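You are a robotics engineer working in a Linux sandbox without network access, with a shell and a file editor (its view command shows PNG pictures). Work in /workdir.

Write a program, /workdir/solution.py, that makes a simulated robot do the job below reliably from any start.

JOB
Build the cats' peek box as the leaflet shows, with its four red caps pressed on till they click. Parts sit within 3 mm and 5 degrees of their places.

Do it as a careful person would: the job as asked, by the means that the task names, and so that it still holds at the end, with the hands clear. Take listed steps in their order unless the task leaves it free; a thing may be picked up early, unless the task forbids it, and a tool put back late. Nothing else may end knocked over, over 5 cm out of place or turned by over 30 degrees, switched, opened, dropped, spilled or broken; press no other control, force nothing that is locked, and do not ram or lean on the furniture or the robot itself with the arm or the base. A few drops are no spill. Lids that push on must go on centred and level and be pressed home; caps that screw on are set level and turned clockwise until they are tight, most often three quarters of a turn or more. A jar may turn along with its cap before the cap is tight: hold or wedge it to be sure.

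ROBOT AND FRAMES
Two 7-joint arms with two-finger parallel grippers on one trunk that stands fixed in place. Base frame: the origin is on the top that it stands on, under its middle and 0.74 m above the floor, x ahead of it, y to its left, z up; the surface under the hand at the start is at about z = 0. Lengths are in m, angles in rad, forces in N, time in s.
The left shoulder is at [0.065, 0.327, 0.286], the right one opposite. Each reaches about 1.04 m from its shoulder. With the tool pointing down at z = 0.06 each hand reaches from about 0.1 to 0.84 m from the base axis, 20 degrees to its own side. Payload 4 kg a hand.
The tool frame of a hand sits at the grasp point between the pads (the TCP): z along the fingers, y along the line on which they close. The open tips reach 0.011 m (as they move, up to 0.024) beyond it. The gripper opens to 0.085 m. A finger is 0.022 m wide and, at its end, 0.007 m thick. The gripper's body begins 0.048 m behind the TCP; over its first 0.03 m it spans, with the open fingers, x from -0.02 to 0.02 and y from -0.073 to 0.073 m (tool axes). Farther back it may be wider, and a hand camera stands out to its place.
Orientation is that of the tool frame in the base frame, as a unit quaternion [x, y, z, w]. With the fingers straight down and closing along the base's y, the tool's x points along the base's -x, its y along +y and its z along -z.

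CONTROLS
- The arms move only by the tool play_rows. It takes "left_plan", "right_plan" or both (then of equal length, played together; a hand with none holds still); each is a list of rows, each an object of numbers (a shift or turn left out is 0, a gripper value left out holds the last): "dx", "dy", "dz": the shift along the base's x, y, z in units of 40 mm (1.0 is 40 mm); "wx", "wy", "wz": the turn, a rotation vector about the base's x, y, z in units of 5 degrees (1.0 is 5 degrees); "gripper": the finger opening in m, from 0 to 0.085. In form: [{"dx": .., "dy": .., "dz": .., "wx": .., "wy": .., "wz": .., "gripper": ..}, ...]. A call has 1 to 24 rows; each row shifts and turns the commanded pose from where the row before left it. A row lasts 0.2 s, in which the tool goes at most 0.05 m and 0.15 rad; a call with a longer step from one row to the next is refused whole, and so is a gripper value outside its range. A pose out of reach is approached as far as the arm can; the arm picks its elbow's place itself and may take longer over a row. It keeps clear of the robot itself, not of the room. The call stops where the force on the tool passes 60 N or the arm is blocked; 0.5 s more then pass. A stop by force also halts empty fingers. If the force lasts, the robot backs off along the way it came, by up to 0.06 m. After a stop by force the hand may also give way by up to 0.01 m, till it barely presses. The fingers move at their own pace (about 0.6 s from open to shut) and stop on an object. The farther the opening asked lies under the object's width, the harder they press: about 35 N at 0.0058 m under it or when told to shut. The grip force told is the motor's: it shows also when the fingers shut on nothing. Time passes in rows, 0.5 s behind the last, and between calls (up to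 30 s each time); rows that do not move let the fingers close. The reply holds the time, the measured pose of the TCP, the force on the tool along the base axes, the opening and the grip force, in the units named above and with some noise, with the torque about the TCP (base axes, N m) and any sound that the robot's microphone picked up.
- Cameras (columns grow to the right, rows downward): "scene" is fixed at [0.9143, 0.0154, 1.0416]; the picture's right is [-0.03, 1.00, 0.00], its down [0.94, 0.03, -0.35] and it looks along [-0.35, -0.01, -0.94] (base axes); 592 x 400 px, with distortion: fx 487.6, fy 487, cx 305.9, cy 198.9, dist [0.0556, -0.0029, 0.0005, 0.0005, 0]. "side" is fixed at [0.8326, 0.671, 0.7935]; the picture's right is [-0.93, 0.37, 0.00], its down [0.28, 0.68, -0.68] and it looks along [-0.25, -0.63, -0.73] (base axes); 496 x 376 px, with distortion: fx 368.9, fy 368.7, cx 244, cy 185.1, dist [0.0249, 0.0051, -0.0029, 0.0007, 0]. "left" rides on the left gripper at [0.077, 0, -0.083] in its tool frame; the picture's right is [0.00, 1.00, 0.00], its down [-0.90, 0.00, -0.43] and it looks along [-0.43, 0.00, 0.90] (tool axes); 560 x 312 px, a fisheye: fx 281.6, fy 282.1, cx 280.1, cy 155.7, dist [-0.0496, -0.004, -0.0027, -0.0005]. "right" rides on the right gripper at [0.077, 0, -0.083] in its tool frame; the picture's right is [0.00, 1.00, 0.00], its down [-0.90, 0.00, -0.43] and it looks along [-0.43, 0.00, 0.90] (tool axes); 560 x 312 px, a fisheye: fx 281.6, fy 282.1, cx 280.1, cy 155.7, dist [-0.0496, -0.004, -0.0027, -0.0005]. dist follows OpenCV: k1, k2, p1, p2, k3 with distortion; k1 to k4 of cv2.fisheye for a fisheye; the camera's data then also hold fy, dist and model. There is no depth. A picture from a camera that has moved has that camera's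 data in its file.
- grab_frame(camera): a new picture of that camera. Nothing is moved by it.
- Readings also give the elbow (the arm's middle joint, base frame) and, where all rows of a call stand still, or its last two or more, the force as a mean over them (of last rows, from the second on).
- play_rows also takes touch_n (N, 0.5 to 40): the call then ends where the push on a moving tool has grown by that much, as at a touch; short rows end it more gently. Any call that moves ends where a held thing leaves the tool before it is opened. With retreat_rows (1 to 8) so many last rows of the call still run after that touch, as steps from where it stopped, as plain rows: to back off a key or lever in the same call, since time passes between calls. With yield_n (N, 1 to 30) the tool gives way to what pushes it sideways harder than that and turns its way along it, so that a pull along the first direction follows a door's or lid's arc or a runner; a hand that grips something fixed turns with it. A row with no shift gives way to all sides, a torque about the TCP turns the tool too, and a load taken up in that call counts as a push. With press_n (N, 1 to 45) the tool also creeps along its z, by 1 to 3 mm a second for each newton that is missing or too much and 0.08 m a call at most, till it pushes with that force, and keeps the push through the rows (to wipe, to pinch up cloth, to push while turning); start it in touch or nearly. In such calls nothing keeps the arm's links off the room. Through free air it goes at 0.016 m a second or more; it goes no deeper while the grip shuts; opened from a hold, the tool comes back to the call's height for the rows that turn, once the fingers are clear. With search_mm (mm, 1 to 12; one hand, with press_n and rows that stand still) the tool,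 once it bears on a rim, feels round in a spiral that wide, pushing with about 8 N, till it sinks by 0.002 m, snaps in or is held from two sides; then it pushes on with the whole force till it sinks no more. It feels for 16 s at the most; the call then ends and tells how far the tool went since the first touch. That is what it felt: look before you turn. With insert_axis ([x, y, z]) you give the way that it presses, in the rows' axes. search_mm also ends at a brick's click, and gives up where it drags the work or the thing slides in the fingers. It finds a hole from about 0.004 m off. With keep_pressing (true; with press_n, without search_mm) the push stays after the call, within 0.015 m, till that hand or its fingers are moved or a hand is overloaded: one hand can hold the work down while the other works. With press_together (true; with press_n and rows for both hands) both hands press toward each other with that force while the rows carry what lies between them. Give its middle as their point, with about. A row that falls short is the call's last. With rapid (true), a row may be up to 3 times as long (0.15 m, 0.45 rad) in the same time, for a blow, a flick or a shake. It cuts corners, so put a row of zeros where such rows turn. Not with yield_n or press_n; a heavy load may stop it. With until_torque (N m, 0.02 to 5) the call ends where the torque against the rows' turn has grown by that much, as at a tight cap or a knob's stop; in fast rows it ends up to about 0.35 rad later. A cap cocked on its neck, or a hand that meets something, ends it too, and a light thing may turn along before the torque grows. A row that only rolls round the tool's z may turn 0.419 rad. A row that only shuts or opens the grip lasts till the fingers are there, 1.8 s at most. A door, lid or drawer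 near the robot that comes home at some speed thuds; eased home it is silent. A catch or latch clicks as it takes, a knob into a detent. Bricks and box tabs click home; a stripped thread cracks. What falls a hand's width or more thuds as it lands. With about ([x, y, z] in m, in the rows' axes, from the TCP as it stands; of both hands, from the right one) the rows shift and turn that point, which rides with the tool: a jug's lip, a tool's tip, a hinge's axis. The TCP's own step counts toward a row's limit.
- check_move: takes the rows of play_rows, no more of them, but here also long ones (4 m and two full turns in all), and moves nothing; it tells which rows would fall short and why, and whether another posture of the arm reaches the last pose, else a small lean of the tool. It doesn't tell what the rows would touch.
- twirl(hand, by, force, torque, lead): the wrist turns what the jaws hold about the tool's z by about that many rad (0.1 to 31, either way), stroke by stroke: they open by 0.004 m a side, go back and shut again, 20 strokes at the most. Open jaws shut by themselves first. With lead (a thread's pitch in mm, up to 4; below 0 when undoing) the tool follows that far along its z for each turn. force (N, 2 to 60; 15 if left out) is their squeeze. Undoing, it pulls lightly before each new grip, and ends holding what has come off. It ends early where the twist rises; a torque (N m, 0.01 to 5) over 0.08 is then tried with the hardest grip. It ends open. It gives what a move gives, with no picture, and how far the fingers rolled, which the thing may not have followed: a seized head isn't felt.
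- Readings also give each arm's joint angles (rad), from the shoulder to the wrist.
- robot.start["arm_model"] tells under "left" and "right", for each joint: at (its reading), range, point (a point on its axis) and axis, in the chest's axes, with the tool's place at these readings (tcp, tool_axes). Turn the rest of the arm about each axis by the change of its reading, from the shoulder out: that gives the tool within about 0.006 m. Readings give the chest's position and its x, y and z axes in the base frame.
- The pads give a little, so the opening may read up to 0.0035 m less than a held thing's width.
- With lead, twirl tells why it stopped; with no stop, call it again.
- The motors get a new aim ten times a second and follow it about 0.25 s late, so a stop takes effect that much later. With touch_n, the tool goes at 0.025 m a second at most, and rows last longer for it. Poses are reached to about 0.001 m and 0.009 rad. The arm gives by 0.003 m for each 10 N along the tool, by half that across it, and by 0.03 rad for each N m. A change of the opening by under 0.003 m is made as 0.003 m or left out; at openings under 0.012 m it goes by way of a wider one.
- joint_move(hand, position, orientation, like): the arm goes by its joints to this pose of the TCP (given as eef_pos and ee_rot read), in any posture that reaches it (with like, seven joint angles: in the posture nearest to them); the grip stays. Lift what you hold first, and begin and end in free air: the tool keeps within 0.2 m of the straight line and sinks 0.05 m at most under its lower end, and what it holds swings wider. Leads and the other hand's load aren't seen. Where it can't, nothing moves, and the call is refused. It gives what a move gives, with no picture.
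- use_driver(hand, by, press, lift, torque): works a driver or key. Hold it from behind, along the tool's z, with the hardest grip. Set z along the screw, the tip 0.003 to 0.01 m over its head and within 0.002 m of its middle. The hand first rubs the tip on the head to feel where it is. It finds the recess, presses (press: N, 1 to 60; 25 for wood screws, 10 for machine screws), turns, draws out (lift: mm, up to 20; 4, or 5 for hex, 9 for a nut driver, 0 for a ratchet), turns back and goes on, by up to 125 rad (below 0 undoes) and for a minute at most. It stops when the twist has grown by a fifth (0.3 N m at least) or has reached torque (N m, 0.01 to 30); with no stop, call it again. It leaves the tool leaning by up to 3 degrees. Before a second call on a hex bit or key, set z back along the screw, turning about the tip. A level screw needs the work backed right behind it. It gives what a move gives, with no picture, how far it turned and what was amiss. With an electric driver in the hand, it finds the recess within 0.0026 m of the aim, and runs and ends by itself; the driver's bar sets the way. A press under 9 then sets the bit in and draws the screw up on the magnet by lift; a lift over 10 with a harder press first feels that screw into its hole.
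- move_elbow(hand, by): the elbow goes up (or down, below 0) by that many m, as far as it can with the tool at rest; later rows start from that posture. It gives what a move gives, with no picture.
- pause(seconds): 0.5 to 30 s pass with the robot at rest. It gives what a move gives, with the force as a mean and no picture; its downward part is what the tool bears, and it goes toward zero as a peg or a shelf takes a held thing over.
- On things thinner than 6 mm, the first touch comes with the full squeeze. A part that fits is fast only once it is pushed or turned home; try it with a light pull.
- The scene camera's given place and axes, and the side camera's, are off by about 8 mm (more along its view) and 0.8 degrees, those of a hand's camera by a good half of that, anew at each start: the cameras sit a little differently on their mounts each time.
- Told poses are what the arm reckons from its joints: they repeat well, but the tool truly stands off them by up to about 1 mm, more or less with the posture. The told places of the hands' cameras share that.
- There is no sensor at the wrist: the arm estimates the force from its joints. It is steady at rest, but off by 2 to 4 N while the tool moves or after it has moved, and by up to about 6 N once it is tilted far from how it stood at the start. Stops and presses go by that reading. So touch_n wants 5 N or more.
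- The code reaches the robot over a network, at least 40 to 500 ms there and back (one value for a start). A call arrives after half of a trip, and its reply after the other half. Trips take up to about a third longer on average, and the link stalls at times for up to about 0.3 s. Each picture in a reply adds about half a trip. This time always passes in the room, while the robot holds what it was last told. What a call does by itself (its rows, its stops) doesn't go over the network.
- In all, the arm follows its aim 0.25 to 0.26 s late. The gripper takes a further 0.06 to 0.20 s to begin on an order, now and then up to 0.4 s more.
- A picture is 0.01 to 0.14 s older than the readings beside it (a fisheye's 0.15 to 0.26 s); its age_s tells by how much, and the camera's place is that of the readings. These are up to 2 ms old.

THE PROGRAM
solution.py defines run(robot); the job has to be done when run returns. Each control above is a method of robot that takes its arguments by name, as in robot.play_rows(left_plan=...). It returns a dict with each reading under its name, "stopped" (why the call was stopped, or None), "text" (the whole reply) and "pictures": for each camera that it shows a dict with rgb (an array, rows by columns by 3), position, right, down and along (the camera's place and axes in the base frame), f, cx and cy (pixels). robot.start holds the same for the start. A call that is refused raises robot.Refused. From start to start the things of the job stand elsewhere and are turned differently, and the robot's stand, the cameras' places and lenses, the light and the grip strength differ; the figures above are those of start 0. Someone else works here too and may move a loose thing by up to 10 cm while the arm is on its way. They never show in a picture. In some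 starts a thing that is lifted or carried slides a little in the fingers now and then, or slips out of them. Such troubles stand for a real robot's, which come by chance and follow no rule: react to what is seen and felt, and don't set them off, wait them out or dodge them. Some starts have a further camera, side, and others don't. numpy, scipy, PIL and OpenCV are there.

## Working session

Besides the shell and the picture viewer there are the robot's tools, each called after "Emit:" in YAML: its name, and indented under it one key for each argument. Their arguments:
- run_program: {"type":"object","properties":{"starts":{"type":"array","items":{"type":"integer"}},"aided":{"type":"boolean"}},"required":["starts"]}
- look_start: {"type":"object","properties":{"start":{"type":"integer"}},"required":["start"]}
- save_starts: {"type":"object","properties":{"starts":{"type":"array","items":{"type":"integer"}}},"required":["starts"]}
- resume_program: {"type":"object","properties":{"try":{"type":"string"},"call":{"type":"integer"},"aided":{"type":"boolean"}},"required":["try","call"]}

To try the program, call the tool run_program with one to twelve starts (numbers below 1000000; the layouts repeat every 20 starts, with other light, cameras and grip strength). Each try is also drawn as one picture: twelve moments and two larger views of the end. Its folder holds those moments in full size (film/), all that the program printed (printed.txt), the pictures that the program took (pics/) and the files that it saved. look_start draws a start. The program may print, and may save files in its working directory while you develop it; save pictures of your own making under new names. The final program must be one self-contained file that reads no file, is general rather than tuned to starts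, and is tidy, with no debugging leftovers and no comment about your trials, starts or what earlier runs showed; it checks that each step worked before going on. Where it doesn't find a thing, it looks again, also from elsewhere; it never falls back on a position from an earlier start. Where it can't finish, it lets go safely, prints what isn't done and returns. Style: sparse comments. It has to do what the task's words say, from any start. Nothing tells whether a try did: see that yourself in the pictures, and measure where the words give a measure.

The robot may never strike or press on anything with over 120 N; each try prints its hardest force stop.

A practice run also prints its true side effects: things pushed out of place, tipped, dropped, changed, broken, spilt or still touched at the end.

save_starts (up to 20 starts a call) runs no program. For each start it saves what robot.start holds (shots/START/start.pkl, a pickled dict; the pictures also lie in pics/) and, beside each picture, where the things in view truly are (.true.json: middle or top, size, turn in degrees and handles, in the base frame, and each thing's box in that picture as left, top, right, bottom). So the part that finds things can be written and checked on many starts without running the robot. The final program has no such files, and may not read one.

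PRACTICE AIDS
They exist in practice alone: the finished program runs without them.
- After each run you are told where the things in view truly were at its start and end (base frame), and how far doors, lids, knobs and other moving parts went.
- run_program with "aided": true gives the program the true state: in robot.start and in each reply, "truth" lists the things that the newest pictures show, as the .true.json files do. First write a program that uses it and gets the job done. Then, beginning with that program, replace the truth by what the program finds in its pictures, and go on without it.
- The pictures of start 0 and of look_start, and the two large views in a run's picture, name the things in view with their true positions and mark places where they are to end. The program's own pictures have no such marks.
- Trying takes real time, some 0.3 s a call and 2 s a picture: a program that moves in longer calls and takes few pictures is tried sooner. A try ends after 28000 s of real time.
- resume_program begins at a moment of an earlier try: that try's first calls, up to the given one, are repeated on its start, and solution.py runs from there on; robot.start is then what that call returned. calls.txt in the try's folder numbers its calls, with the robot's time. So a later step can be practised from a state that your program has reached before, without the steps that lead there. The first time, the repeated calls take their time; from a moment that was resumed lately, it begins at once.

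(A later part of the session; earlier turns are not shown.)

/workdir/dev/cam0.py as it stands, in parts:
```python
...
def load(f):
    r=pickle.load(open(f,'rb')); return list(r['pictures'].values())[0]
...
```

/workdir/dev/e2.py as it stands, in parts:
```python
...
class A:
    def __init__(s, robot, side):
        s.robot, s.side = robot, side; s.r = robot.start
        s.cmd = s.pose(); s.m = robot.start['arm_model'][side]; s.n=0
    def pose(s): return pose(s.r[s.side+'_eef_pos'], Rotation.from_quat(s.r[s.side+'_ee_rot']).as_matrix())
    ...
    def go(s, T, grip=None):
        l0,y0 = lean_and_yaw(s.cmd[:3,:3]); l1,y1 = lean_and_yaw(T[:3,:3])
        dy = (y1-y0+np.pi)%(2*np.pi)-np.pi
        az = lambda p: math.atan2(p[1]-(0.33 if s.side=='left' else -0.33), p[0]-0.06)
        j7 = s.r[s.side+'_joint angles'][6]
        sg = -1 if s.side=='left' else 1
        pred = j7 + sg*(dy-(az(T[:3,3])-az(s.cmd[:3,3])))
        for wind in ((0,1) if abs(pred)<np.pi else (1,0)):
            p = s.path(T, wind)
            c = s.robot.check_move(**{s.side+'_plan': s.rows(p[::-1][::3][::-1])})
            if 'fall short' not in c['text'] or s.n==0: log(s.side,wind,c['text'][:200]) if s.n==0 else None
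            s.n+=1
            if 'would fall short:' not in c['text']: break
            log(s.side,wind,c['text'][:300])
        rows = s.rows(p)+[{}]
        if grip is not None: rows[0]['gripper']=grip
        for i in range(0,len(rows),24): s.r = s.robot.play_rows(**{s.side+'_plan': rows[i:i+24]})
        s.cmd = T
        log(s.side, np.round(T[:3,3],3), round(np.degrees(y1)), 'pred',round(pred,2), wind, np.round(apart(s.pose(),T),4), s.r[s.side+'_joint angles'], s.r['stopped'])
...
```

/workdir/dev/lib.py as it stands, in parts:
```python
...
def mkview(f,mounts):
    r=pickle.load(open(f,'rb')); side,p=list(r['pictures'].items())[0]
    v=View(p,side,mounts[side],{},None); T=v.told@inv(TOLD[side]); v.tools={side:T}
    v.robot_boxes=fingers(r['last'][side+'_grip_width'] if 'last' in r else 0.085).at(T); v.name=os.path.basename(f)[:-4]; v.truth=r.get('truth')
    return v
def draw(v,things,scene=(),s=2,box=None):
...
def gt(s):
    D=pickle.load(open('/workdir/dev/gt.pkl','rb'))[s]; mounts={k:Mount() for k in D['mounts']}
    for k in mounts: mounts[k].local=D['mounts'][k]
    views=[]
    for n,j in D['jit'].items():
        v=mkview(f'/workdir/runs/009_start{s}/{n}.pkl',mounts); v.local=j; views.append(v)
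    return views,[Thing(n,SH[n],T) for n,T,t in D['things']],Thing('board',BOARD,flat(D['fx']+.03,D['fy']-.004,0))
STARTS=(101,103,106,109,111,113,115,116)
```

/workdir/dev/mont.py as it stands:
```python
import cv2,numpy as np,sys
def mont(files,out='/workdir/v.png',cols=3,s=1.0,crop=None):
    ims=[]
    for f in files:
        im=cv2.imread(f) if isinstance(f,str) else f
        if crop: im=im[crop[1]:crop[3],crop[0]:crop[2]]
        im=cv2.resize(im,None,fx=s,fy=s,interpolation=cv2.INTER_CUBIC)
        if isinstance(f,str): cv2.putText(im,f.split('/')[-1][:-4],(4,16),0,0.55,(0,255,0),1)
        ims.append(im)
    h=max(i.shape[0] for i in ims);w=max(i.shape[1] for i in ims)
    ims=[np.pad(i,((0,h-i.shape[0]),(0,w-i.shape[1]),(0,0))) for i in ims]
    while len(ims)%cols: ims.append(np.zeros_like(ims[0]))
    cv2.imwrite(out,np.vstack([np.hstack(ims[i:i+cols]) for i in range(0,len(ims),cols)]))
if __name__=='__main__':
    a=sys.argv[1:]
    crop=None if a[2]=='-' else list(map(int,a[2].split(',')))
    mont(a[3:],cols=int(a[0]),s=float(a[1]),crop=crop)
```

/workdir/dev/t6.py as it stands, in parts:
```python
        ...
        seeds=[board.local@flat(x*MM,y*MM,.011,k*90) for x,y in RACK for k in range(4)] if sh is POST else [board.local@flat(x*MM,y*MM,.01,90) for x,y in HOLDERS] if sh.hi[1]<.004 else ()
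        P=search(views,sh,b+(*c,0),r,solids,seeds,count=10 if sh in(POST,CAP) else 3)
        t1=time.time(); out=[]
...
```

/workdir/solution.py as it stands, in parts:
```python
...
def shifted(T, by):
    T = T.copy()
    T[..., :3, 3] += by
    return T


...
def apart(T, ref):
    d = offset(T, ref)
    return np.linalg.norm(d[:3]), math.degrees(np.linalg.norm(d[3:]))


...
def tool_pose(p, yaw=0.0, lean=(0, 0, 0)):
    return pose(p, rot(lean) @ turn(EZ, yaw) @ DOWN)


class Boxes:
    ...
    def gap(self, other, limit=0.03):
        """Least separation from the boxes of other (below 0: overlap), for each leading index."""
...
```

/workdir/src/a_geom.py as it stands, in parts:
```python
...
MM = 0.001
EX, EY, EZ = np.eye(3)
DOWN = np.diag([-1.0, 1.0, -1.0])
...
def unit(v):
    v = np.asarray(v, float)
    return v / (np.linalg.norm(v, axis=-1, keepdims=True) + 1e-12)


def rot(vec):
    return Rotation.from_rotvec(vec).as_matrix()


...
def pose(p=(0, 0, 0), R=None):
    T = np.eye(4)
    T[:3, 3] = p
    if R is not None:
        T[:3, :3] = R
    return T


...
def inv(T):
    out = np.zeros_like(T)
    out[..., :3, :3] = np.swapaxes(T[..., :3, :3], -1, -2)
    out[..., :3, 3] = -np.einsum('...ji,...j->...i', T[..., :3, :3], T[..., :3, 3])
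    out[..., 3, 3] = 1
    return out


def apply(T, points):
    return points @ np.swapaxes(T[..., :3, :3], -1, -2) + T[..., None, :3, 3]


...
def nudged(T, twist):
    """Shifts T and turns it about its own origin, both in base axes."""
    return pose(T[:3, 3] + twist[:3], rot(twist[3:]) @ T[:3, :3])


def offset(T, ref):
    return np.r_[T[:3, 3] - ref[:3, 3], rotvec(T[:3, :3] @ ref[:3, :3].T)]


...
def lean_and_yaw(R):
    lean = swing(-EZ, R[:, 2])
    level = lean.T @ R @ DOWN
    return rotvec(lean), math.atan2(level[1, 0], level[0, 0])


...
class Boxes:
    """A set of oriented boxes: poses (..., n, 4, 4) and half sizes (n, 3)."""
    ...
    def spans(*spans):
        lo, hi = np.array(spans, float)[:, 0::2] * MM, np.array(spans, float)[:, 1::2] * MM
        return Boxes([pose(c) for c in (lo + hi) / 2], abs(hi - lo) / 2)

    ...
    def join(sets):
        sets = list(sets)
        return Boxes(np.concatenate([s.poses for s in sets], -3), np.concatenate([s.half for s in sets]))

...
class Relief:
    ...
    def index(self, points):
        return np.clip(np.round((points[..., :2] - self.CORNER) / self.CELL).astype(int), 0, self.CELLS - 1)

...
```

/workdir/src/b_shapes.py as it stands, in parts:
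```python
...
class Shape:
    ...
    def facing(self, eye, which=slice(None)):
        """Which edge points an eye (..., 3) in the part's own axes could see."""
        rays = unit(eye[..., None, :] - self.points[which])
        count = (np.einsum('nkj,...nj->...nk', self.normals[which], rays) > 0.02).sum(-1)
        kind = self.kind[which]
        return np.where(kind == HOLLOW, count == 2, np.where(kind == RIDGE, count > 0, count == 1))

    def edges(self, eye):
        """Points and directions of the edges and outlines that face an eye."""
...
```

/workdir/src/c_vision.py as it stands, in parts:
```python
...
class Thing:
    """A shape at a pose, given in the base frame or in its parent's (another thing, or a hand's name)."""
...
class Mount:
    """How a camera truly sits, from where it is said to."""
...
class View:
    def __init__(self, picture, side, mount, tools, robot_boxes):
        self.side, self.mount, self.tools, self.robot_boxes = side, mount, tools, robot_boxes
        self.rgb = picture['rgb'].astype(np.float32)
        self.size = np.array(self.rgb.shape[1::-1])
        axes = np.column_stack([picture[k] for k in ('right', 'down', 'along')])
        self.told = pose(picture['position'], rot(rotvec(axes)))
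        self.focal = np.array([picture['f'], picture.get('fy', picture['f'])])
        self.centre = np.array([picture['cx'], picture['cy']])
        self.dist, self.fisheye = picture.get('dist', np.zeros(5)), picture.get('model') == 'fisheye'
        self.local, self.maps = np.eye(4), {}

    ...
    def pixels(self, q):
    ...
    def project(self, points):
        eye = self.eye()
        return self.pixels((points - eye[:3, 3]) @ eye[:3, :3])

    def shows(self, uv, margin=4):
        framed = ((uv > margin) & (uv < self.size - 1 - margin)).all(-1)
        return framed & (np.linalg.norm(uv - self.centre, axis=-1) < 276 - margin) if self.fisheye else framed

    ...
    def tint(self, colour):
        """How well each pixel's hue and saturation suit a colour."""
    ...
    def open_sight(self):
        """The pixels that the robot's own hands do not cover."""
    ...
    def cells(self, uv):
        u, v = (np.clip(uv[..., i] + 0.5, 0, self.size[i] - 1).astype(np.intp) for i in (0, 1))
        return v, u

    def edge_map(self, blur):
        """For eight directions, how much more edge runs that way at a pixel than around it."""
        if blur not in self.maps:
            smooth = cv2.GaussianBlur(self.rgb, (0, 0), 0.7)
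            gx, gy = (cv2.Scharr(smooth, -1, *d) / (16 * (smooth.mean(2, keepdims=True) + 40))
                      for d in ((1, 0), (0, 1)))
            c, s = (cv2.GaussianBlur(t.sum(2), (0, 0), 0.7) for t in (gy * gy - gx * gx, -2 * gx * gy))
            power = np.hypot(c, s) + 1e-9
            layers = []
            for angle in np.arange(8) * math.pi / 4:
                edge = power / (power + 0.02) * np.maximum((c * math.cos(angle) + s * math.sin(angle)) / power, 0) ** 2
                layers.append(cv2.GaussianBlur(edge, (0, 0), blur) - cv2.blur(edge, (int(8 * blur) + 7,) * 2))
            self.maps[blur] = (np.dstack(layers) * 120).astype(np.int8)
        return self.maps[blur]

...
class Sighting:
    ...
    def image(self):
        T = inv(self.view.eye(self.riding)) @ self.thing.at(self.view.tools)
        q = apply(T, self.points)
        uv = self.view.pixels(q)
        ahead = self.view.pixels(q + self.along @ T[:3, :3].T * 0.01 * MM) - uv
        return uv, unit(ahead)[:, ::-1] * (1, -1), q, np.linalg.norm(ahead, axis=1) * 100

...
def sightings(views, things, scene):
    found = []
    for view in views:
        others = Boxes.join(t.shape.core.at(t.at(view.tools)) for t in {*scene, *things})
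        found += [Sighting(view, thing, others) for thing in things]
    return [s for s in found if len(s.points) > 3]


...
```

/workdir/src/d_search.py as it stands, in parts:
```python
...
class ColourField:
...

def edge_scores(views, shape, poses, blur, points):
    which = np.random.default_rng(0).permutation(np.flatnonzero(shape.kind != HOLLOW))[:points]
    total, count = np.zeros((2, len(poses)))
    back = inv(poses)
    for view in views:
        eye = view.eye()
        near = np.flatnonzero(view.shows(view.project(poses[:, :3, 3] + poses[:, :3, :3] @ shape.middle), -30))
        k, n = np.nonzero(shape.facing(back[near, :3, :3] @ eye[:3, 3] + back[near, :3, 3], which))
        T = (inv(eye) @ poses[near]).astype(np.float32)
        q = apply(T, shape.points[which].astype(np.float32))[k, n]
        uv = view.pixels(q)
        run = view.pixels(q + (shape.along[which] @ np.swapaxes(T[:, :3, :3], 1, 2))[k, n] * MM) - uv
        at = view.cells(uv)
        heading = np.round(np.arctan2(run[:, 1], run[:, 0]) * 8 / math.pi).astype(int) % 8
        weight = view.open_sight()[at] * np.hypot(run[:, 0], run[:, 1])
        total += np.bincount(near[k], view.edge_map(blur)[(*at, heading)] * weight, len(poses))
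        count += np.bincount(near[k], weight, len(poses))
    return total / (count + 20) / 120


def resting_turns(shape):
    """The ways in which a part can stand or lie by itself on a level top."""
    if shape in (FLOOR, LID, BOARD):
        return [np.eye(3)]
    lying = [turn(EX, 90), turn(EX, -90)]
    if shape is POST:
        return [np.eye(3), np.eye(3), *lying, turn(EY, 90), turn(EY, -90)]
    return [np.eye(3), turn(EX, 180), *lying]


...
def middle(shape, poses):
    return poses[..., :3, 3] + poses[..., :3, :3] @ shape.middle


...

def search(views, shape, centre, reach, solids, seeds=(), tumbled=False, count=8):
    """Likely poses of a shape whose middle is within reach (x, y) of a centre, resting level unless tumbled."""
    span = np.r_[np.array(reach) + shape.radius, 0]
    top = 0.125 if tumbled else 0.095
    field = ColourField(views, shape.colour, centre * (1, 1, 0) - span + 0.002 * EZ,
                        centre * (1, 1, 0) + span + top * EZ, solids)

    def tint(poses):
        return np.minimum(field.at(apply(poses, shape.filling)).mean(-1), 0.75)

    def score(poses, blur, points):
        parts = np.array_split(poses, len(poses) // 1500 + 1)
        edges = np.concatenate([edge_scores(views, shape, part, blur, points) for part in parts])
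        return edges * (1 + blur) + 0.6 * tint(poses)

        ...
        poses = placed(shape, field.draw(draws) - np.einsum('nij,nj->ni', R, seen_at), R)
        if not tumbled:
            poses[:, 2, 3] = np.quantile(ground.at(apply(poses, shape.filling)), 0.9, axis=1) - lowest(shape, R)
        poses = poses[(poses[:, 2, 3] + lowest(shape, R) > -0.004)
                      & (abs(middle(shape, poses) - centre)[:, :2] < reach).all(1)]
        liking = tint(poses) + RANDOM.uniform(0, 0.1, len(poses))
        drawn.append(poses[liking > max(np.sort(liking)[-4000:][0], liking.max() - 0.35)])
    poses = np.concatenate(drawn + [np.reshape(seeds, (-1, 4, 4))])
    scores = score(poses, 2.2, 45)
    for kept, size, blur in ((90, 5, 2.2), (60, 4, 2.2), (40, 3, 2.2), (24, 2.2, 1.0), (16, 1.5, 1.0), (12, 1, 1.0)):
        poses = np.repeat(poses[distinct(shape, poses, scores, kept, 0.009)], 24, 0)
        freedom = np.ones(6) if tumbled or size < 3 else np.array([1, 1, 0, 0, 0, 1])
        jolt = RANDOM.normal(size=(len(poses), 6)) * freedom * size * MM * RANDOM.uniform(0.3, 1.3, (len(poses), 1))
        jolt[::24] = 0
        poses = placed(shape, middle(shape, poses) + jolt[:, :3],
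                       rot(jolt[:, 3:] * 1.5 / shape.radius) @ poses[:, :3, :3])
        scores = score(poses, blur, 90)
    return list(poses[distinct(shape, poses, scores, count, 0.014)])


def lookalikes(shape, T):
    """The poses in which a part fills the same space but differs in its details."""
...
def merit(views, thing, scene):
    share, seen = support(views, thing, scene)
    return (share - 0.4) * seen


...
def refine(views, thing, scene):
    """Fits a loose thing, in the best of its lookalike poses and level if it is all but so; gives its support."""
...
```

View /workdir/v.png

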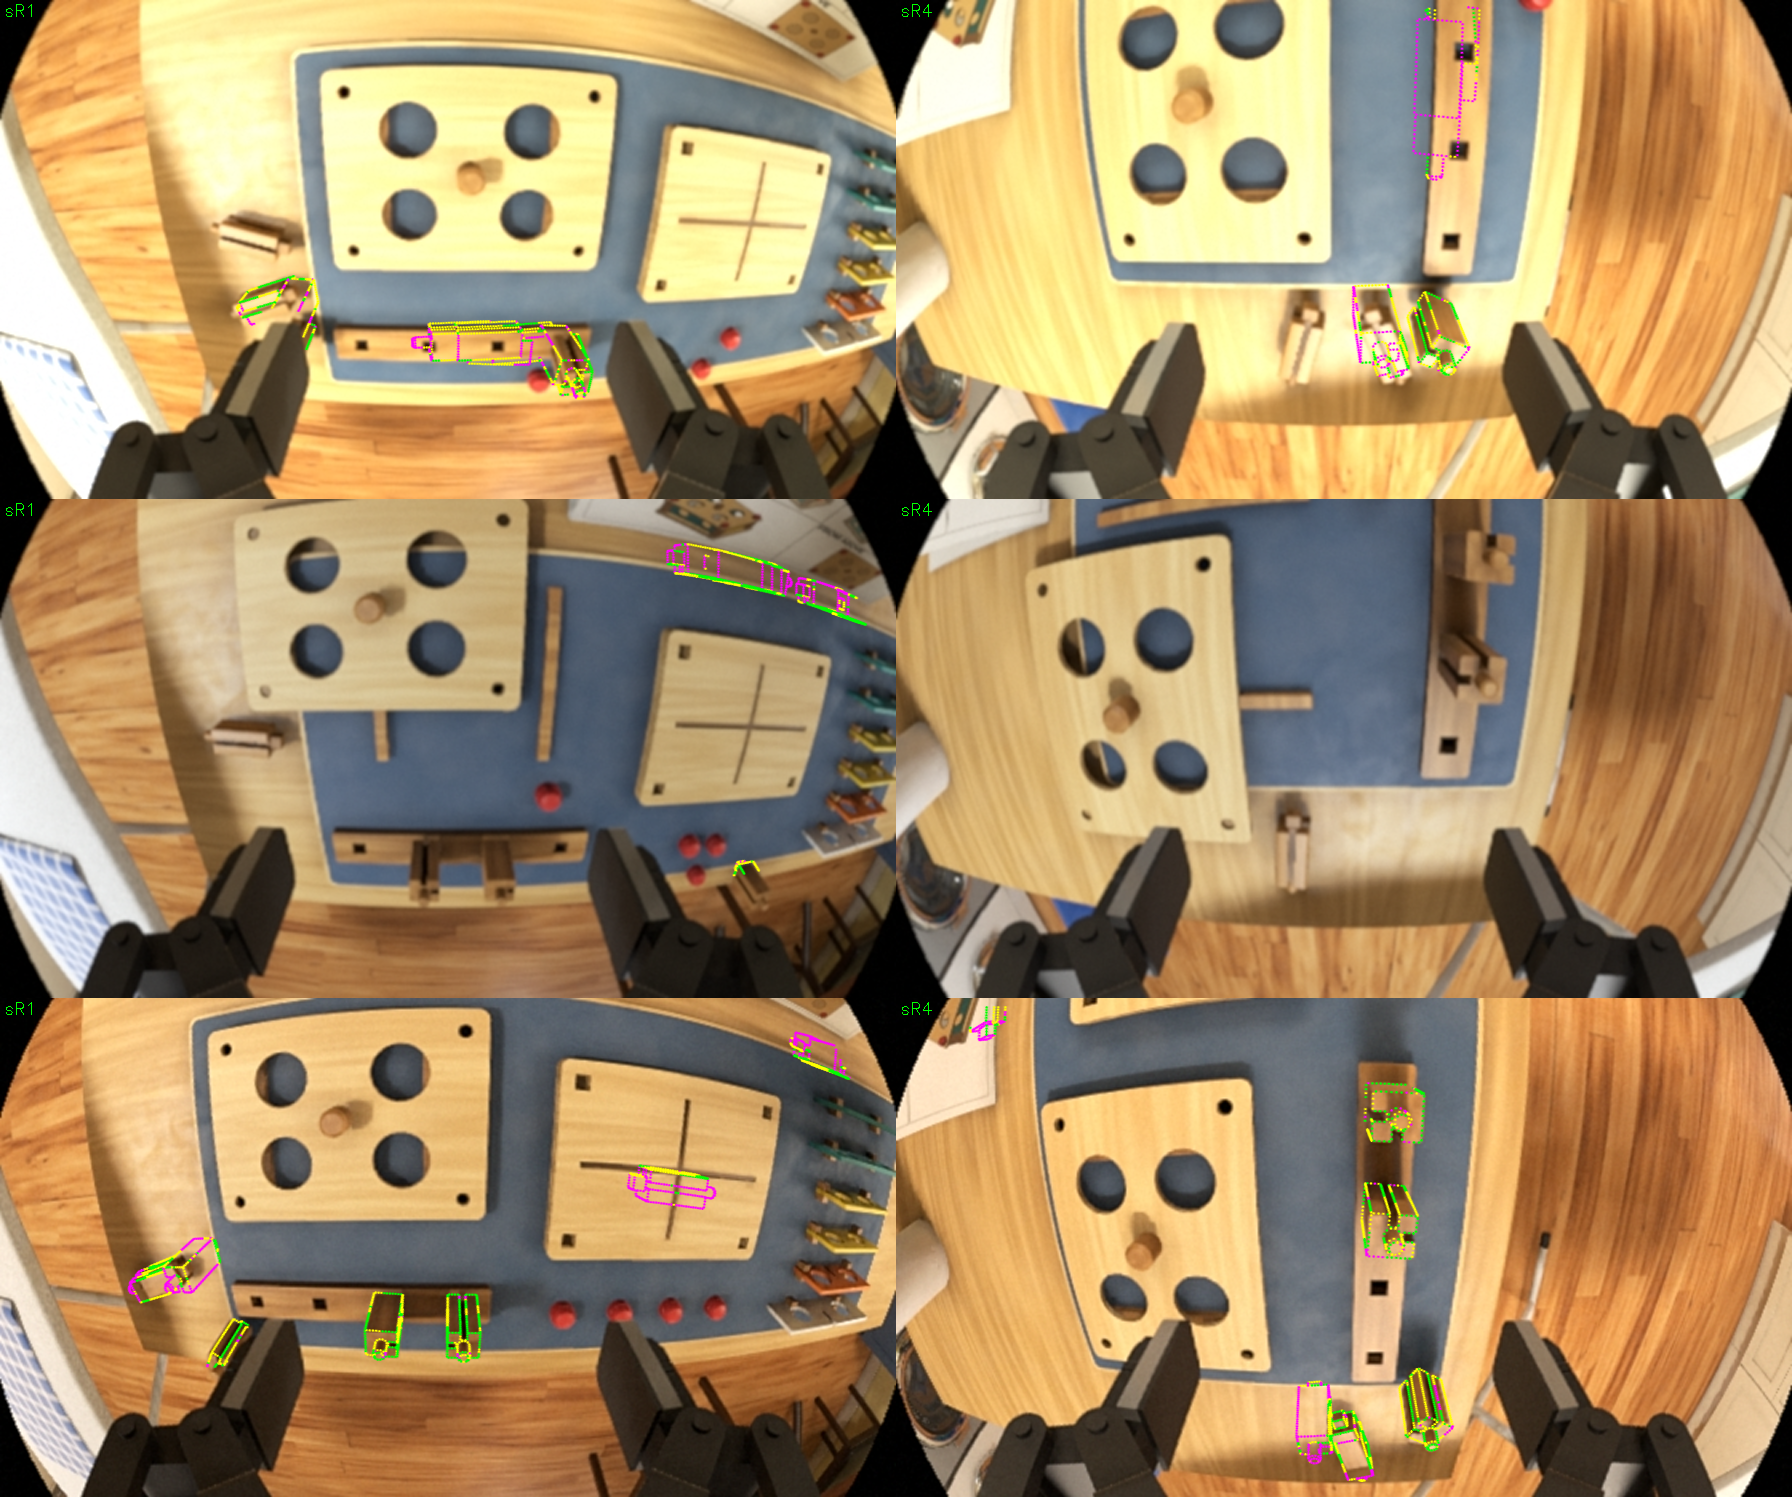

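```bash
cd /workdir && python3 - <<'E'
s=open('src/d_search.py').read()
a=s.index('def edge_scores('); b=s.index('def resting_turns')
s=s[:a]+'''class EdgeField:
    """The edges in some views that known things do not account for."""

    def __init__(self, views, scene):
        self.views, self.maps = views, {}
        known = {view: np.zeros((*view.size[::-1], 8), np.uint8) for view in views}
        for s in sightings(views, scene, scene):
            uv, normal, _, length = s.image()
            run = normal[:, ::-1] * (-1, 1)
            for way, side in itertools.product((-0.33, 0, 0.33), (-1, 0, 1)):
                at = s.view.cells(uv + run * (length * way * s.thing.shape.step / MM)[:, None])
                known[s.view][(*at, (heading(run) + side) % 8)] = 1
        for view in views:
            taken = cv2.dilate(known[view], np.ones((5, 5))) > 0
            for blur in (2.0, 1.0):
                self.maps[view, blur] = np.where(taken, np.int8(0), view.edge_map(blur))

    def scores(self, shape, poses, blur, points):
        """Edge support of each pose; it takes support in every direction to score well."""
        which = np.random.default_rng(0).permutation(np.flatnonzero(shape.kind != HOLLOW))[:points]
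        group = abs(shape.along[which]).argmax(1)
        total, count = np.zeros((2, len(poses) * 3))
        back = inv(poses)
        for view in self.views:
            eye = view.eye()
            near = np.flatnonzero(view.shows(view.project(middle(shape, poses)), -30))
            k, n = np.nonzero(shape.facing(back[near, :3, :3] @ eye[:3, 3] + back[near, :3, 3], which))
            T = (inv(eye) @ poses[near]).astype(np.float32)
            q = apply(T, shape.points[which].astype(np.float32))[k, n]
            uv = view.pixels(q)
            run = view.pixels(q + (shape.along[which] @ np.swapaxes(T[:, :3, :3], 1, 2))[k, n] * MM) - uv
            at, slot = view.cells(uv), near[k] * 3 + group[n]
            weight = view.open_sight()[at] * np.hypot(run[:, 0], run[:, 1])
            total += np.bincount(slot, self.maps[view, blur][(*at, heading(run))] * weight, len(total))
            count += np.bincount(slot, weight, len(total))
        total, count = total.reshape(-1, 3) / 120, count.reshape(-1, 3)
        overall = total.sum(1) / (count.sum(1) + 20)
        return (overall + ((total + 8 * overall[:, None]) / (count + 8)).min(1)) * (1 + blur) / 2


def heading(run):
    return np.round(np.arctan2(run[:, 1], run[:, 0]) * 8 / math.pi).astype(int) % 8


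'''+s[b:]
s=s.replace("def search(views, shape, centre, reach, solids, seeds=()","def search(views, shape, centre, reach, scene, seeds=()")
s=s.replace("""    top = 0.125 if""","""    solids, edges = Boxes.join(t.shape.core.at(t.at()) for t in scene), EdgeField(views, scene)
    top = 0.125 if""")
s=s.replace("""        edges = np.concatenate([edge_scores(views, shape, part, blur, points) for part in parts])
        return edges * (1 + blur) + 0.6 * tint(poses)""","""        return np.concatenate([edges.scores(shape, part, blur, points) for part in parts]) + 0.6 * tint(poses)""")
s=s.replace("score(poses, 2.2, 45)","score(poses, 2.0, 50)").replace("((90, 5, 2.2), (60, 4, 2.2), (40, 3, 2.2), (24, 2.2, 1.0), (16, 1.5, 1.0), (12, 1, 1.0))","((120, 4, 2.0), (70, 3, 2.0), (50, 2.5, 1.0), (30, 2, 1.0), (20, 1.5, 1.0), (14, 1, 1.0))").replace("size < 3 else","size < 2.2 else")
open('src/d_search.py','w').write(s)
s=open('src/c_vision.py').read()
s=s.replace("power / (power + 0.02)","power / (power + 0.008)").replace("- cv2.blur(edge, (int(8 * blur) + 7,) * 2))","- 0.7 * cv2.blur(edge, (31, 31)))")
open('src/c_vision.py','w').write(s)
E
sed -i 's/r,solids,seeds/r,known,seeds/' dev/t6.py; python3 dev/t6.py post
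```

```text
101 post 0.64:0.3/2 0.65:0.1/0 0.64:0.3/1 0.62:0.3/1 0.37:14.0/91 0.37:x 0.46:10.1/5 4.1 1.8
103 post 0.74:0.1/0 0.73:0.1/0 0.72:0.1/0 0.71:1.6/1 0.74:0.2/1 0.44:x 0.50:x 0.45:x 0.62:7.2/180 3.9 2.1
106 post 0.64:0.2/90 0.65:0.2/89 0.68:0.1/0 0.41:8.5/97 0.68:0.6/0 0.42:12.4/169 0.58:4.0/0 4.1 2.0
109 post 0.66:0.5/1 0.69:0.6/0 0.65:0.3/0 0.69:0.2/0 0.36:18.6/14 0.37:10.0/179 0.42:16.9/91 4.0 1.8
111 post 0.67:0.3/2 0.68:0.2/0 0.69:0.2/0 0.66:0.7/1 0.68:0.3/0 0.26:x 0.68:0.7/0 0.43:6.7/92 0.40:15.9/92 4.0 2.2
113 post 0.35:x 0.63:1.6/2 0.29:x 0.67:0.1/0 0.70:0.2/1 0.41:x 0.49:11.2/5 0.42:x 0.33:15.5/176 0.42:x 4.5 2.7
115 post 0.68:0.4/90 0.72:0.2/1 0.45:x 0.45:x 0.48:9.1/15 0.71:0.0/0 0.44:x 0.27:x 0.45:7.6/179 0.38:x 4.1 2.1
116 post 0.64:0.2/89 0.72:0.5/0 0.69:0.1/0 0.67:0.3/0 0.41:17.4/174 0.38:14.9/13 0.42:x 0.40:12.2/7 0.67:0.4/0 4.0 2.7
```

```bash
cd /workdir && cat > dev/t7.py <<'E'
exec(open('/workdir/dev/lib.py').read())
ims=[]
for s in STARTS:
    views,things,board=gt(s)
    for t in things:
        if t.shape is POST:
          for pre in ('s','c'):
            vs=[v for v in views if v.name[0]==pre]
            if not vs: continue
            sc=[x for x in things+[board] if x is not t]
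            m=np.array([merit(vs,Thing('',POST,T),sc) for T in lookalikes(POST,t.local)])
            print(s,pre,'lying' if t.local[2,2]<.5 else 'stand',np.round(m-m.max()),round(m.max()))
            if m.argmax() and pre=='s':
                ims+=[draw(v,[t],sc,s=4,box=(middle(POST,t.local),90,70)) for v in views if v.name in('sR0','sR1','sR4','sR5')]
mont(ims,cols=4)
E
python3 dev/t7.py
```

```text
101 s stand [  0. -29. -56. -26. -42. -72. -47. -17.] 108
101 s lying [  0.  -9. -44. -35. -62. -70. -34. -26.] 120
101 s lying [  0.  -4. -59. -54. -82. -88. -32. -26.] 122
101 s stand [  0. -16. -43. -27. -44. -59. -33. -18.] 84
103 s stand [  0. -40. -56. -17. -43. -83. -68. -27.] 136
103 s stand [  0. -18. -32. -15. -27. -44. -30. -13.] 76
103 s stand [  0.  -9. -46. -38. -64. -73. -35. -26.] 141
103 s stand [  0. -34. -53. -19. -31. -64. -44. -11.] 123
106 s stand [  0. -14. -39. -25. -53. -66. -43. -29.] 114
106 s lying [ -0.   0. -29. -29. -60. -60. -30. -30.] 135
106 s lying [ -2. -34. -33.   0. -21. -50. -51. -22.] 120
106 s stand [  0. -27. -52. -24. -43. -70. -47. -21.] 118
109 s stand [  0. -17. -36. -19. -42. -58. -40. -24.] 93
109 s stand [  0.  -6. -38. -33. -55. -60. -27. -22.] 111
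109 s stand [  0.  -7. -32. -25. -47. -54. -29. -22.] 102
109 s stand [  0. -22. -42. -21. -37. -58. -38. -17.] 107
111 s lying [  0.  -7. -34. -27. -42. -51. -24. -15.] 104
111 s stand [  0. -32. -42. -10. -25. -56. -47. -16.] 97
111 s stand [  0. -11. -44. -33. -56. -67. -34. -23.] 101
111 s stand [  0. -27. -47. -21. -40. -66. -46. -20.] 113
113 s lying [  0. -14. -61. -46. -82. -97. -49. -35.] 149
113 s stand [  0. -41. -73. -32. -52. -92. -60. -20.] 149
113 s stand [  0. -21. -64. -42. -70. -90. -49. -28.] 151
113 s stand [  0. -17. -36. -19. -44. -59. -40. -25.] 104
115 s stand [  0. -28. -56. -28. -56. -84. -55. -27.] 137
115 c stand [   0.  -51. -106.  -55. -100. -148.  -96.  -48.] 181
115 s lying [ -2.   0. -23. -24. -43. -42. -20. -21.] 93
115 c lying [   0.  -33.  -72.  -39.  -88. -122.  -84.  -50.] 147
115 s stand [  0.  -4. -38. -33. -50. -55. -22. -17.] 118
115 c stand [   0.  -45. -121.  -76. -122. -166.  -94.  -50.] 212
115 s stand [  0. -36. -68. -31. -57. -92. -61. -26.] 150
115 c stand [   0.  -73. -134.  -61. -118. -188. -127.  -58.] 245
116 s stand [  0.  -5. -19. -14. -44. -49. -34. -30.] 120
116 s lying [-10.   0. -52. -63. -98. -89. -36. -45.] 165
116 s stand [  0. -10. -37. -27. -48. -58. -31. -21.] 102
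116 s stand [  0. -41. -67. -26. -50. -90. -65. -24.] 168
```

View /workdir/v.png

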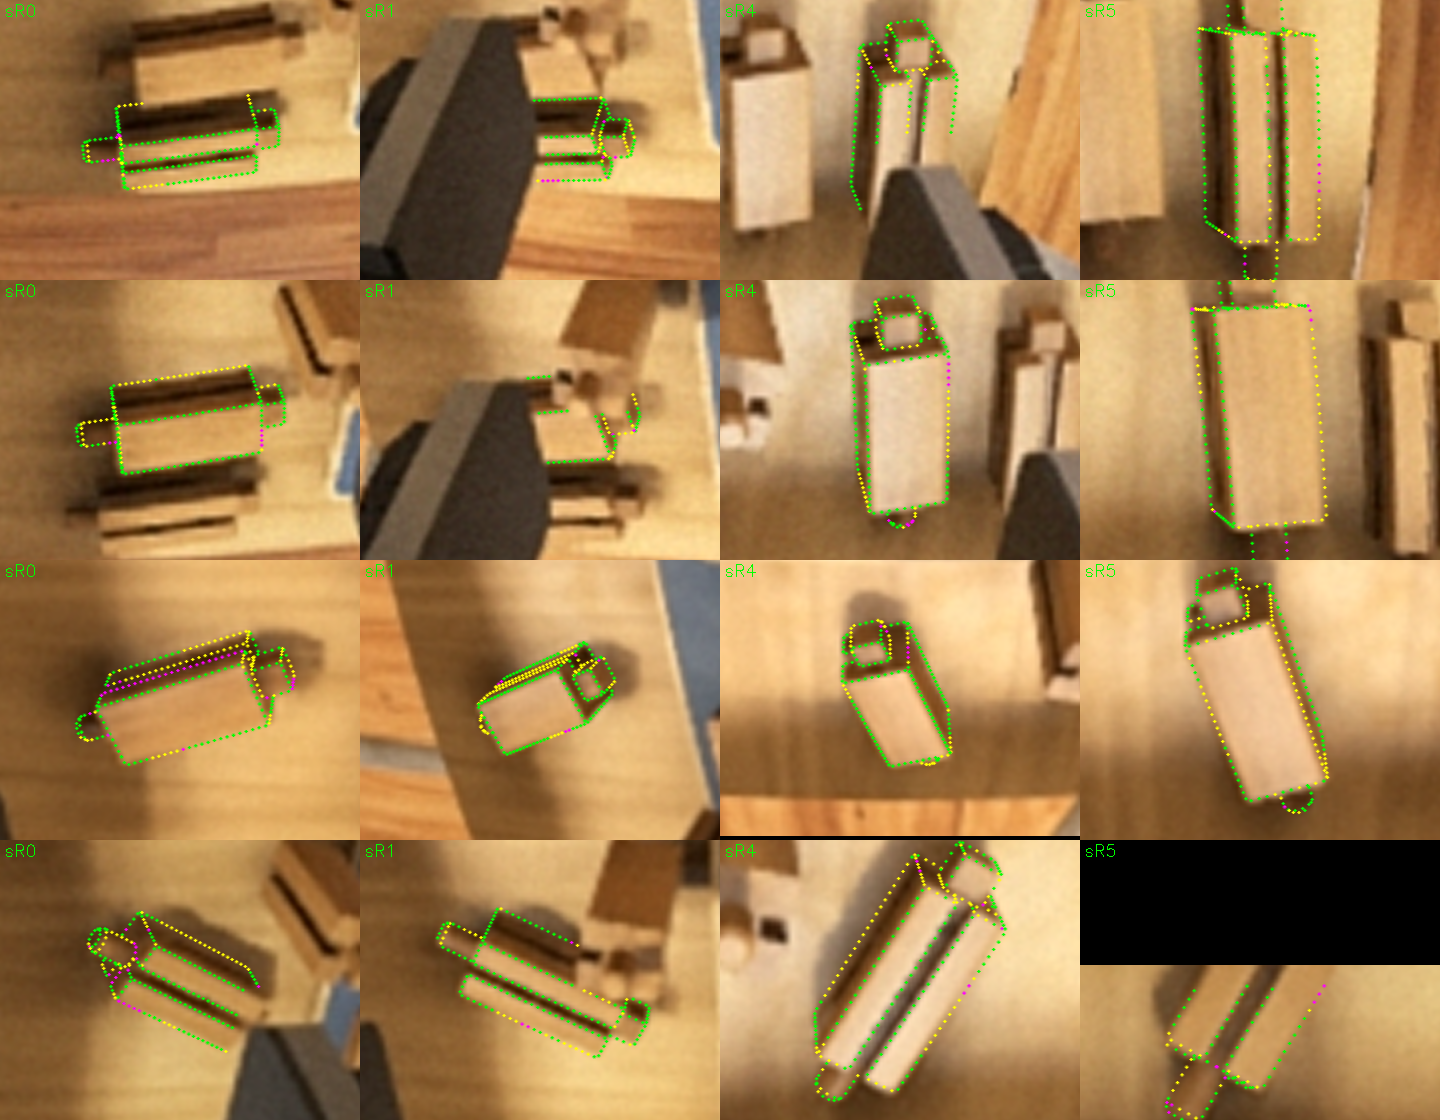

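```bash
cd /workdir
cat > src/e_arm.py <<'E'


# ---------------------------------------------------------------- arms

UPPER_ARM, FOREARM, WRIST_TO_TCP = 0.4208, 0.3143, 0.3096
WIDE_OPEN = 0.085
ROW_KEYS = ('dx', 'dy', 'dz', 'wx', 'wy', 'wz')
ROW_UNITS = np.repeat([0.04, math.radians(5)], 3)


class Setback(Exception):
    """A step did not go as planned."""


def tip_reach(width):
    return math.sqrt(0.0575 ** 2 - (width / 2 - 0.0055) ** 2) - 0.0335


def gripper(width):
    """The hand as boxes in its tool frame: the two pads first, the camera and the wrist last."""
    h, t = width / 2 / MM, tip_reach(width) / MM
    links = [(-11, 11, h, h + 7.5, t - 37.5, t), (-19.5, 19.5, h, h + 15, t - 52, t - 37.5),
             (-14, 14, h + 15, h + 31, t - 60, t - 44), (-19.5, 19.5, min(h, 12), max(h + 31, 62), -95, t - 52)]
    return Boxes.spans(*[(x0, x1, s * y0, s * y1, z0, z1) for x0, x1, y0, y1, z0, z1 in links for s in (-1, 1)],
                       (-20, 20, -30, 30, -95, -48), (-62, 38, -43, 43, -150, -80), (30, 98, -16, 16, -125, -79),
                       (-47, 76, -50, 50, -180, -125), (-47, 47, -47, 47, -330, -180))


def glide(A, B, count, long_way=False):
    """Poses on the straight line from A to B, leaning and turning evenly."""
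    (lean0, yaw0), (lean1, yaw1) = lean_and_yaw(A[:3, :3]), lean_and_yaw(B[:3, :3])
    by = wrapped(yaw1 - yaw0)
    by -= math.copysign(2 * math.pi, by) * long_way
    f = (np.arange(count)[:, None] + 1) / count
    poses = np.tile(np.eye(4), (count, 1, 1))
    poses[:, :3, 3] = A[:3, 3] + f * (B[:3, 3] - A[:3, 3])
    poses[:, :3, :3] = rot(lean0 + f * (lean1 - lean0)) @ rot((yaw0 + f * by) * EZ) @ DOWN
    return poses


def wrapped(angle):
    return (angle + math.pi) % (2 * math.pi) - math.pi


def as_rows(start, poses):
    return [dict(zip(ROW_KEYS, map(float, offset(B, A) / ROW_UNITS))) for A, B in zip([start, *poses], poses)]


class Arm:
    def __init__(self, rig, side):
        self.rig, self.side = rig, side
        start = rig.robot.start
        model = start['arm_model'][side]
        chest = pose(start['chest position'], np.transpose(start['chest axes']))
        self.shoulder = apply(chest, np.array([[*model['point'][0][:2], model['point'][1][2]]]))[0]
        self.first_sign = np.sign(model['axis'][0][2])
        self.last_sign = np.sign(np.dot(model['axis'][6], model['tool_axes'][2]))
        self.mount, self.held = Mount(), None
        self.aim = self.at()
        self.camera = inv(self.aim) @ View(start['pictures'][side]).told

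    def read(self, name):
        return self.rig.readings[f'{self.side}_{name}']

    def at(self):
        return pose(self.read('eef_pos'), Rotation.from_quat(self.read('ee_rot')).as_matrix())

    def width(self):
        return float(np.clip(self.read('grip_width'), 0, WIDE_OPEN))

    def posture(self, poses):
        """With the elbow up: the wrist's distance from the shoulder, its bend and its roll."""
        z = poses[..., :3, 2]
        line = poses[..., :3, 3] - WRIST_TO_TCP * z - self.shoulder
        far = np.linalg.norm(line, axis=-1, keepdims=True)
        along = (UPPER_ARM ** 2 - FOREARM ** 2 + far ** 2) / (2 * far)
        up = unit(EZ - line * line[..., 2:] / far ** 2)
        forearm = unit(line * (1 - along / far) - up * np.sqrt(np.maximum(UPPER_ARM ** 2 - along ** 2, 0)))
        hinge = np.cross(z, forearm)
        roll = np.arctan2(-(hinge * poses[..., :3, 0]).sum(-1) * -1, (hinge * poses[..., :3, 1]).sum(-1))
        return far[..., 0], np.arccos(np.clip((forearm * z).sum(-1), -1, 1)), roll

    def strain(self, poses):
        """0 for easy poses, more near the joints' ends, infinite out of reach."""
        far, bend, roll = self.posture(poses)
        cost = (np.maximum(far - 0.68, 0) * 15 + np.maximum(bend - 1.7, 0) * 3 + np.maximum(0.45 - bend, 0) * 3
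                + np.maximum(abs(roll) - 2.6, 0) * 2)
        return np.where((far < 0.724) & (far > 0.27) & (bend < 1.96) & (bend > 0.15), cost, np.inf)

    def long_way(self, A, B):
        """Whether the wrist has to turn the long way round from A, where it stands, to B."""
        roll = np.unwrap(self.posture(np.array([A, *glide(A, B, 12)]))[2])
        now = self.read('joint angles')[6] * self.last_sign
        end = now + wrapped(roll[0] - now) + roll[-1] - roll[0]
        return abs(end) > math.pi

    def play(self, poses, grip=None, rest=0, **options):
        """Plays one row to each pose and then rests; gives why the arm stopped, if it did."""
        rows = as_rows(self.aim, poses) + [{} for _ in range(rest)]
        if grip is not None:
            rows[0]['gripper'] = float(np.clip(grip, 0, WIDE_OPEN))
        for i in range(0, len(rows), 24):
            stopped = self.rig.call('play_rows', **{f'{self.side}_plan': rows[i:i + 24]}, **options)['stopped']
            if stopped:
                self.aim = self.at()
                return stopped
        self.aim = poses[-1] if len(poses) else self.aim

    def reaches(self, poses):
        every = math.ceil(len(poses) / 24)
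        rows = as_rows(self.aim, list(poses)[::-every][::-1])
        return 'fall short' not in self.rig.robot.check_move(**{f'{self.side}_plan': rows})['text']

    def repose(self, T):
        """Goes to a pose by the joints, ending in the usual elbow-up posture."""
        _, bend, roll = self.posture(T)
        line = T[:3, 3] - WRIST_TO_TCP * T[:3, 2] - self.shoulder
        like = [self.first_sign * math.atan2(line[1], line[0]), 0.6, 0, 1.5, 0, bend, self.last_sign * roll]
        self.rig.call('joint_move', hand=self.side, position=T[:3, 3].tolist(), like=list(map(float, like)),
                      orientation=Rotation.from_matrix(T[:3, :3]).as_quat().tolist())
        self.aim = self.at()


def paced(start, poses, step=0.04, spin=0.14):
    """The same path in steps that one row each can take."""
    rows = []
    for A, B in zip([start, *poses], poses):
        d = offset(B, A)
        count = max(1, math.ceil(max(np.linalg.norm(d[:3]) / step, np.linalg.norm(d[3:]) / spin) - 1e-6))
        rows += [nudged(A, d * (k + 1) / count) for k in range(count)]
    return rows
E
python3 - <<'E'
s=open('/workdir/src/c_vision.py').read()
s=s.replace("def __init__(self, picture, side, mount, tools, robot_boxes):\n        self.side, self.mount, self.tools, self.robot_boxes = side, mount, tools, robot_boxes","def __init__(self, picture, side=None, mount=None):\n        self.side, self.mount, self.tools, self.robot_boxes = side, mount or Mount(), {}, None")
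open('/workdir/src/c_vision.py','w').write(s)
s=open('/workdir/dev/lib.py').read()
s=s.replace("View(p,side,mounts[side],{},None)","View(p,side,mounts[side])")
open('/workdir/dev/lib.py','w').write(s)
E
cat > dev/t8.py <<'E'
exec(open('/workdir/dev/lib.py').read())
class Rg: pass
for s in (1,3):
    rig=Rg(); rig.robot=Rg(); rig.robot.start=rig.readings=pickle.load(open(f'shots/{s}/start.pkl','rb'))
    for side in ('left','right'):
        a=Arm(rig,side); print(side,a.shoulder,a.first_sign,a.last_sign,a.posture(a.at()),a.read('joint angles'))
        for f in sorted(glob.glob(f'runs/009_start101/f{side[0].upper()}?.pkl')) if s==1 else ():
            rig.readings=pickle.load(open(f,'rb'))['last']; print('  ',np.array(a.posture(a.at())),a.read('joint angles'))
        rig.readings=rig.robot.start
E
python3 dev/t8.py
```

```text
left [0.06 0.33 0.29] -1.0 1.0 (array(0.51), np.float64(1.2890515456286804), np.float64(2.762257218177061)) [-0.19, 0.281, -0.738, 1.63, 0.195, 1.307, 2.562]
   [0.53 1.   1.05] [0.157, 0.703, -0.609, 1.515, 0.436, 1.063, 0.7]
   [ 0.53  0.99 -0.5 ] [0.393, 0.625, -0.194, 1.529, 0.129, 1.0, -0.606]
   [ 0.54  1.   -2.08] [0.641, 0.616, 0.202, 1.538, -0.14, 1.002, -1.967]
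   [0.53 0.97 2.63] [-0.012, 0.85, -0.976, 1.524, 0.742, 1.171, 2.04]
right [ 0.06 -0.33  0.29] 1.0 -1.0 (array(0.53), np.float64(1.2404415149377725), np.float64(-2.6492134084816175)) [0.066, 0.401, -0.616, 1.552, 0.239, 1.264, 2.426]
   [ 0.63  1.21 -0.82] [1.049, 0.881, 0.67, 1.127, -0.522, 1.293, 1.143]
   [0.63 1.2  0.73] [1.164, 0.963, 0.981, 1.141, -0.768, 1.388, -0.271]
   [0.63 1.21 2.32] [1.23, 1.073, 1.257, 1.138, -0.99, 1.525, -1.758]
   [ 0.62  1.19 -2.39] [0.89, 0.838, 0.302, 1.134, -0.237, 1.201, 2.546]
left [0.06 0.33 0.29] -1.0 1.0 (array(0.5), np.float64(1.2686212631205536), np.float64(2.755778652747009)) [-0.396, 0.41, -1.11, 1.634, 0.374, 1.335, 2.372]
right [ 0.06 -0.33  0.29] 1.0 -1.0 (array(0.51), np.float64(1.1627713766340708), np.float64(3.1288399858154614)) [0.698, 0.529, 1.105, 1.641, -0.489, 1.281, -2.644]
```

```bash
cd /workdir && sed -i 's/np.arctan2(-(hinge \* poses\[..., :3, 0\]).sum(-1) \* -1, /np.arctan2((hinge * poses[..., :3, 0]).sum(-1), /' src/e_arm.py && cat > dev/e3.py <<'E'
LOG = open('log.txt', 'w')
np.set_printoptions(precision=2,suppress=True,linewidth=170)
def log(*a): print(*a, file=LOG, flush=True)
class Rig:
    def __init__(s, robot): s.robot=robot; s.readings=robot.start
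    def call(s,name,**k): s.readings=getattr(s.robot,name)(**k); return s.readings
def err(a,T): d=offset(a.at(),T); return np.r_[d[:3]*1000,np.degrees(d[3:])]
def go(a,T,grip=None,step=0.04,**k):
    p=paced(a.aim,glide(a.aim,T,8,a.long_way(a.aim,T)),step) if apart(a.aim,T)[1]>5 else paced(a.aim,[T],step)
    c=a.rig.robot.check_move(**{a.side+'_plan':as_rows(a.aim,p[::-3][::-1])})['text']
    st=a.play(p,grip,1,**k); log(a.side,T[:3,3],c[:200],st,err(a,T),a.read('joint angles'),a.read('contact_force'),a.rig.readings['clock'])
def run(robot):
    rig=Rig(robot); L,R=Arm(rig,'left'),Arm(rig,'right')
    for a,sg in ((L,1),(R,-1)):
        T=tool_pose((0.48,sg*0.3,0.28),sg*90)
        log(a.side,a.read('joint angles'))
        try: a.repose(T); log('repose',rig.readings['text'][:150].split('clock')[0],rig.readings['stopped'],err(a,T),a.read('joint angles'),rig.readings['clock'])
        except robot.Refused as e: log('refused',e); go(a,T)
    # flat-panel hand-over: part length along x, hands leaning 45 deg from each side
    c=np.array([0.5,0.05,0.2])
    A=tool_pose(c+(-0.02,0,0),0,(np.radians(-45),0,0)); B=tool_pose(c+(0.03,-0.017,0.017),180,(np.radians(45),0,0))
    log(L.posture(A),R.posture(B),gripper(.06).at(A).gap(gripper(.025).at(B)))
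    go(L,A,0.06)
    for d in (0.12,0.06,0.03,0.015,0.0): go(R,shifted(B,-d*B[:3,2]),0.025,step=0.02)
    robot.grab_frame(camera='right'); robot.grab_frame(camera='left'); robot.grab_frame(camera='scene')
    go(R,B,0.005); go(L,A,0.08); go(L,shifted(A,-0.1*A[:3,2])); go(R,shifted(B,-0.1*B[:3,2]))
    # cap hand-over: facing hands
    A=tool_pose(c+(0,0.016,0),90,(np.radians(-90),0,0)); B=tool_pose(c+(0,-0.016,0),0,(np.radians(90),0,0))
    log(L.posture(A),R.posture(B),gripper(.024).at(A).gap(gripper(.045).at(B)))
    go(R,shifted(B,-0.15*B[:3,2]),0.045); go(L,A,0.024)
    for d in (0.06,0.03,0.015,0.0): go(R,shifted(B,-d*B[:3,2]),step=0.02)
    robot.grab_frame(camera='right'); robot.grab_frame(camera='scene')
    go(R,shifted(B,-0.15*B[:3,2])); go(L,tool_pose((0.5,0.3,0.25),90)); go(R,tool_pose((0.5,-0.3,0.25),-90))
    for a in (L,R):
        T=a.aim; rig.call('move_elbow',hand=a.side,by=0.2); log('elbow',rig.readings['text'].split('clock')[0],err(a,T),a.read('joint angles'),rig.readings['clock'])
    T=tool_pose((0.5,0.1,0.15),90); go(L,T)
    for d in ((.3,0,0),(.3,0,0),(.3,0,0),(.3,0,0),(-.5,0,0),(-.5,0,0),(-.5,0,0),(0,.4,0),(0,.4,0),(0,.4,0),(0,-.6,0),(0,-.6,0),(0,0,-3),(0,0,-3),(0,0,-3),(0,0,-3)):
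        L.play([shifted(L.aim,np.array(d)*MM)],rest=1); log(d,(L.aim[:3,3]-T[:3,3])*1000,err(L,T))
E
cat src/*.py dev/e3.py > solution.py
```

```text
(no output)
```

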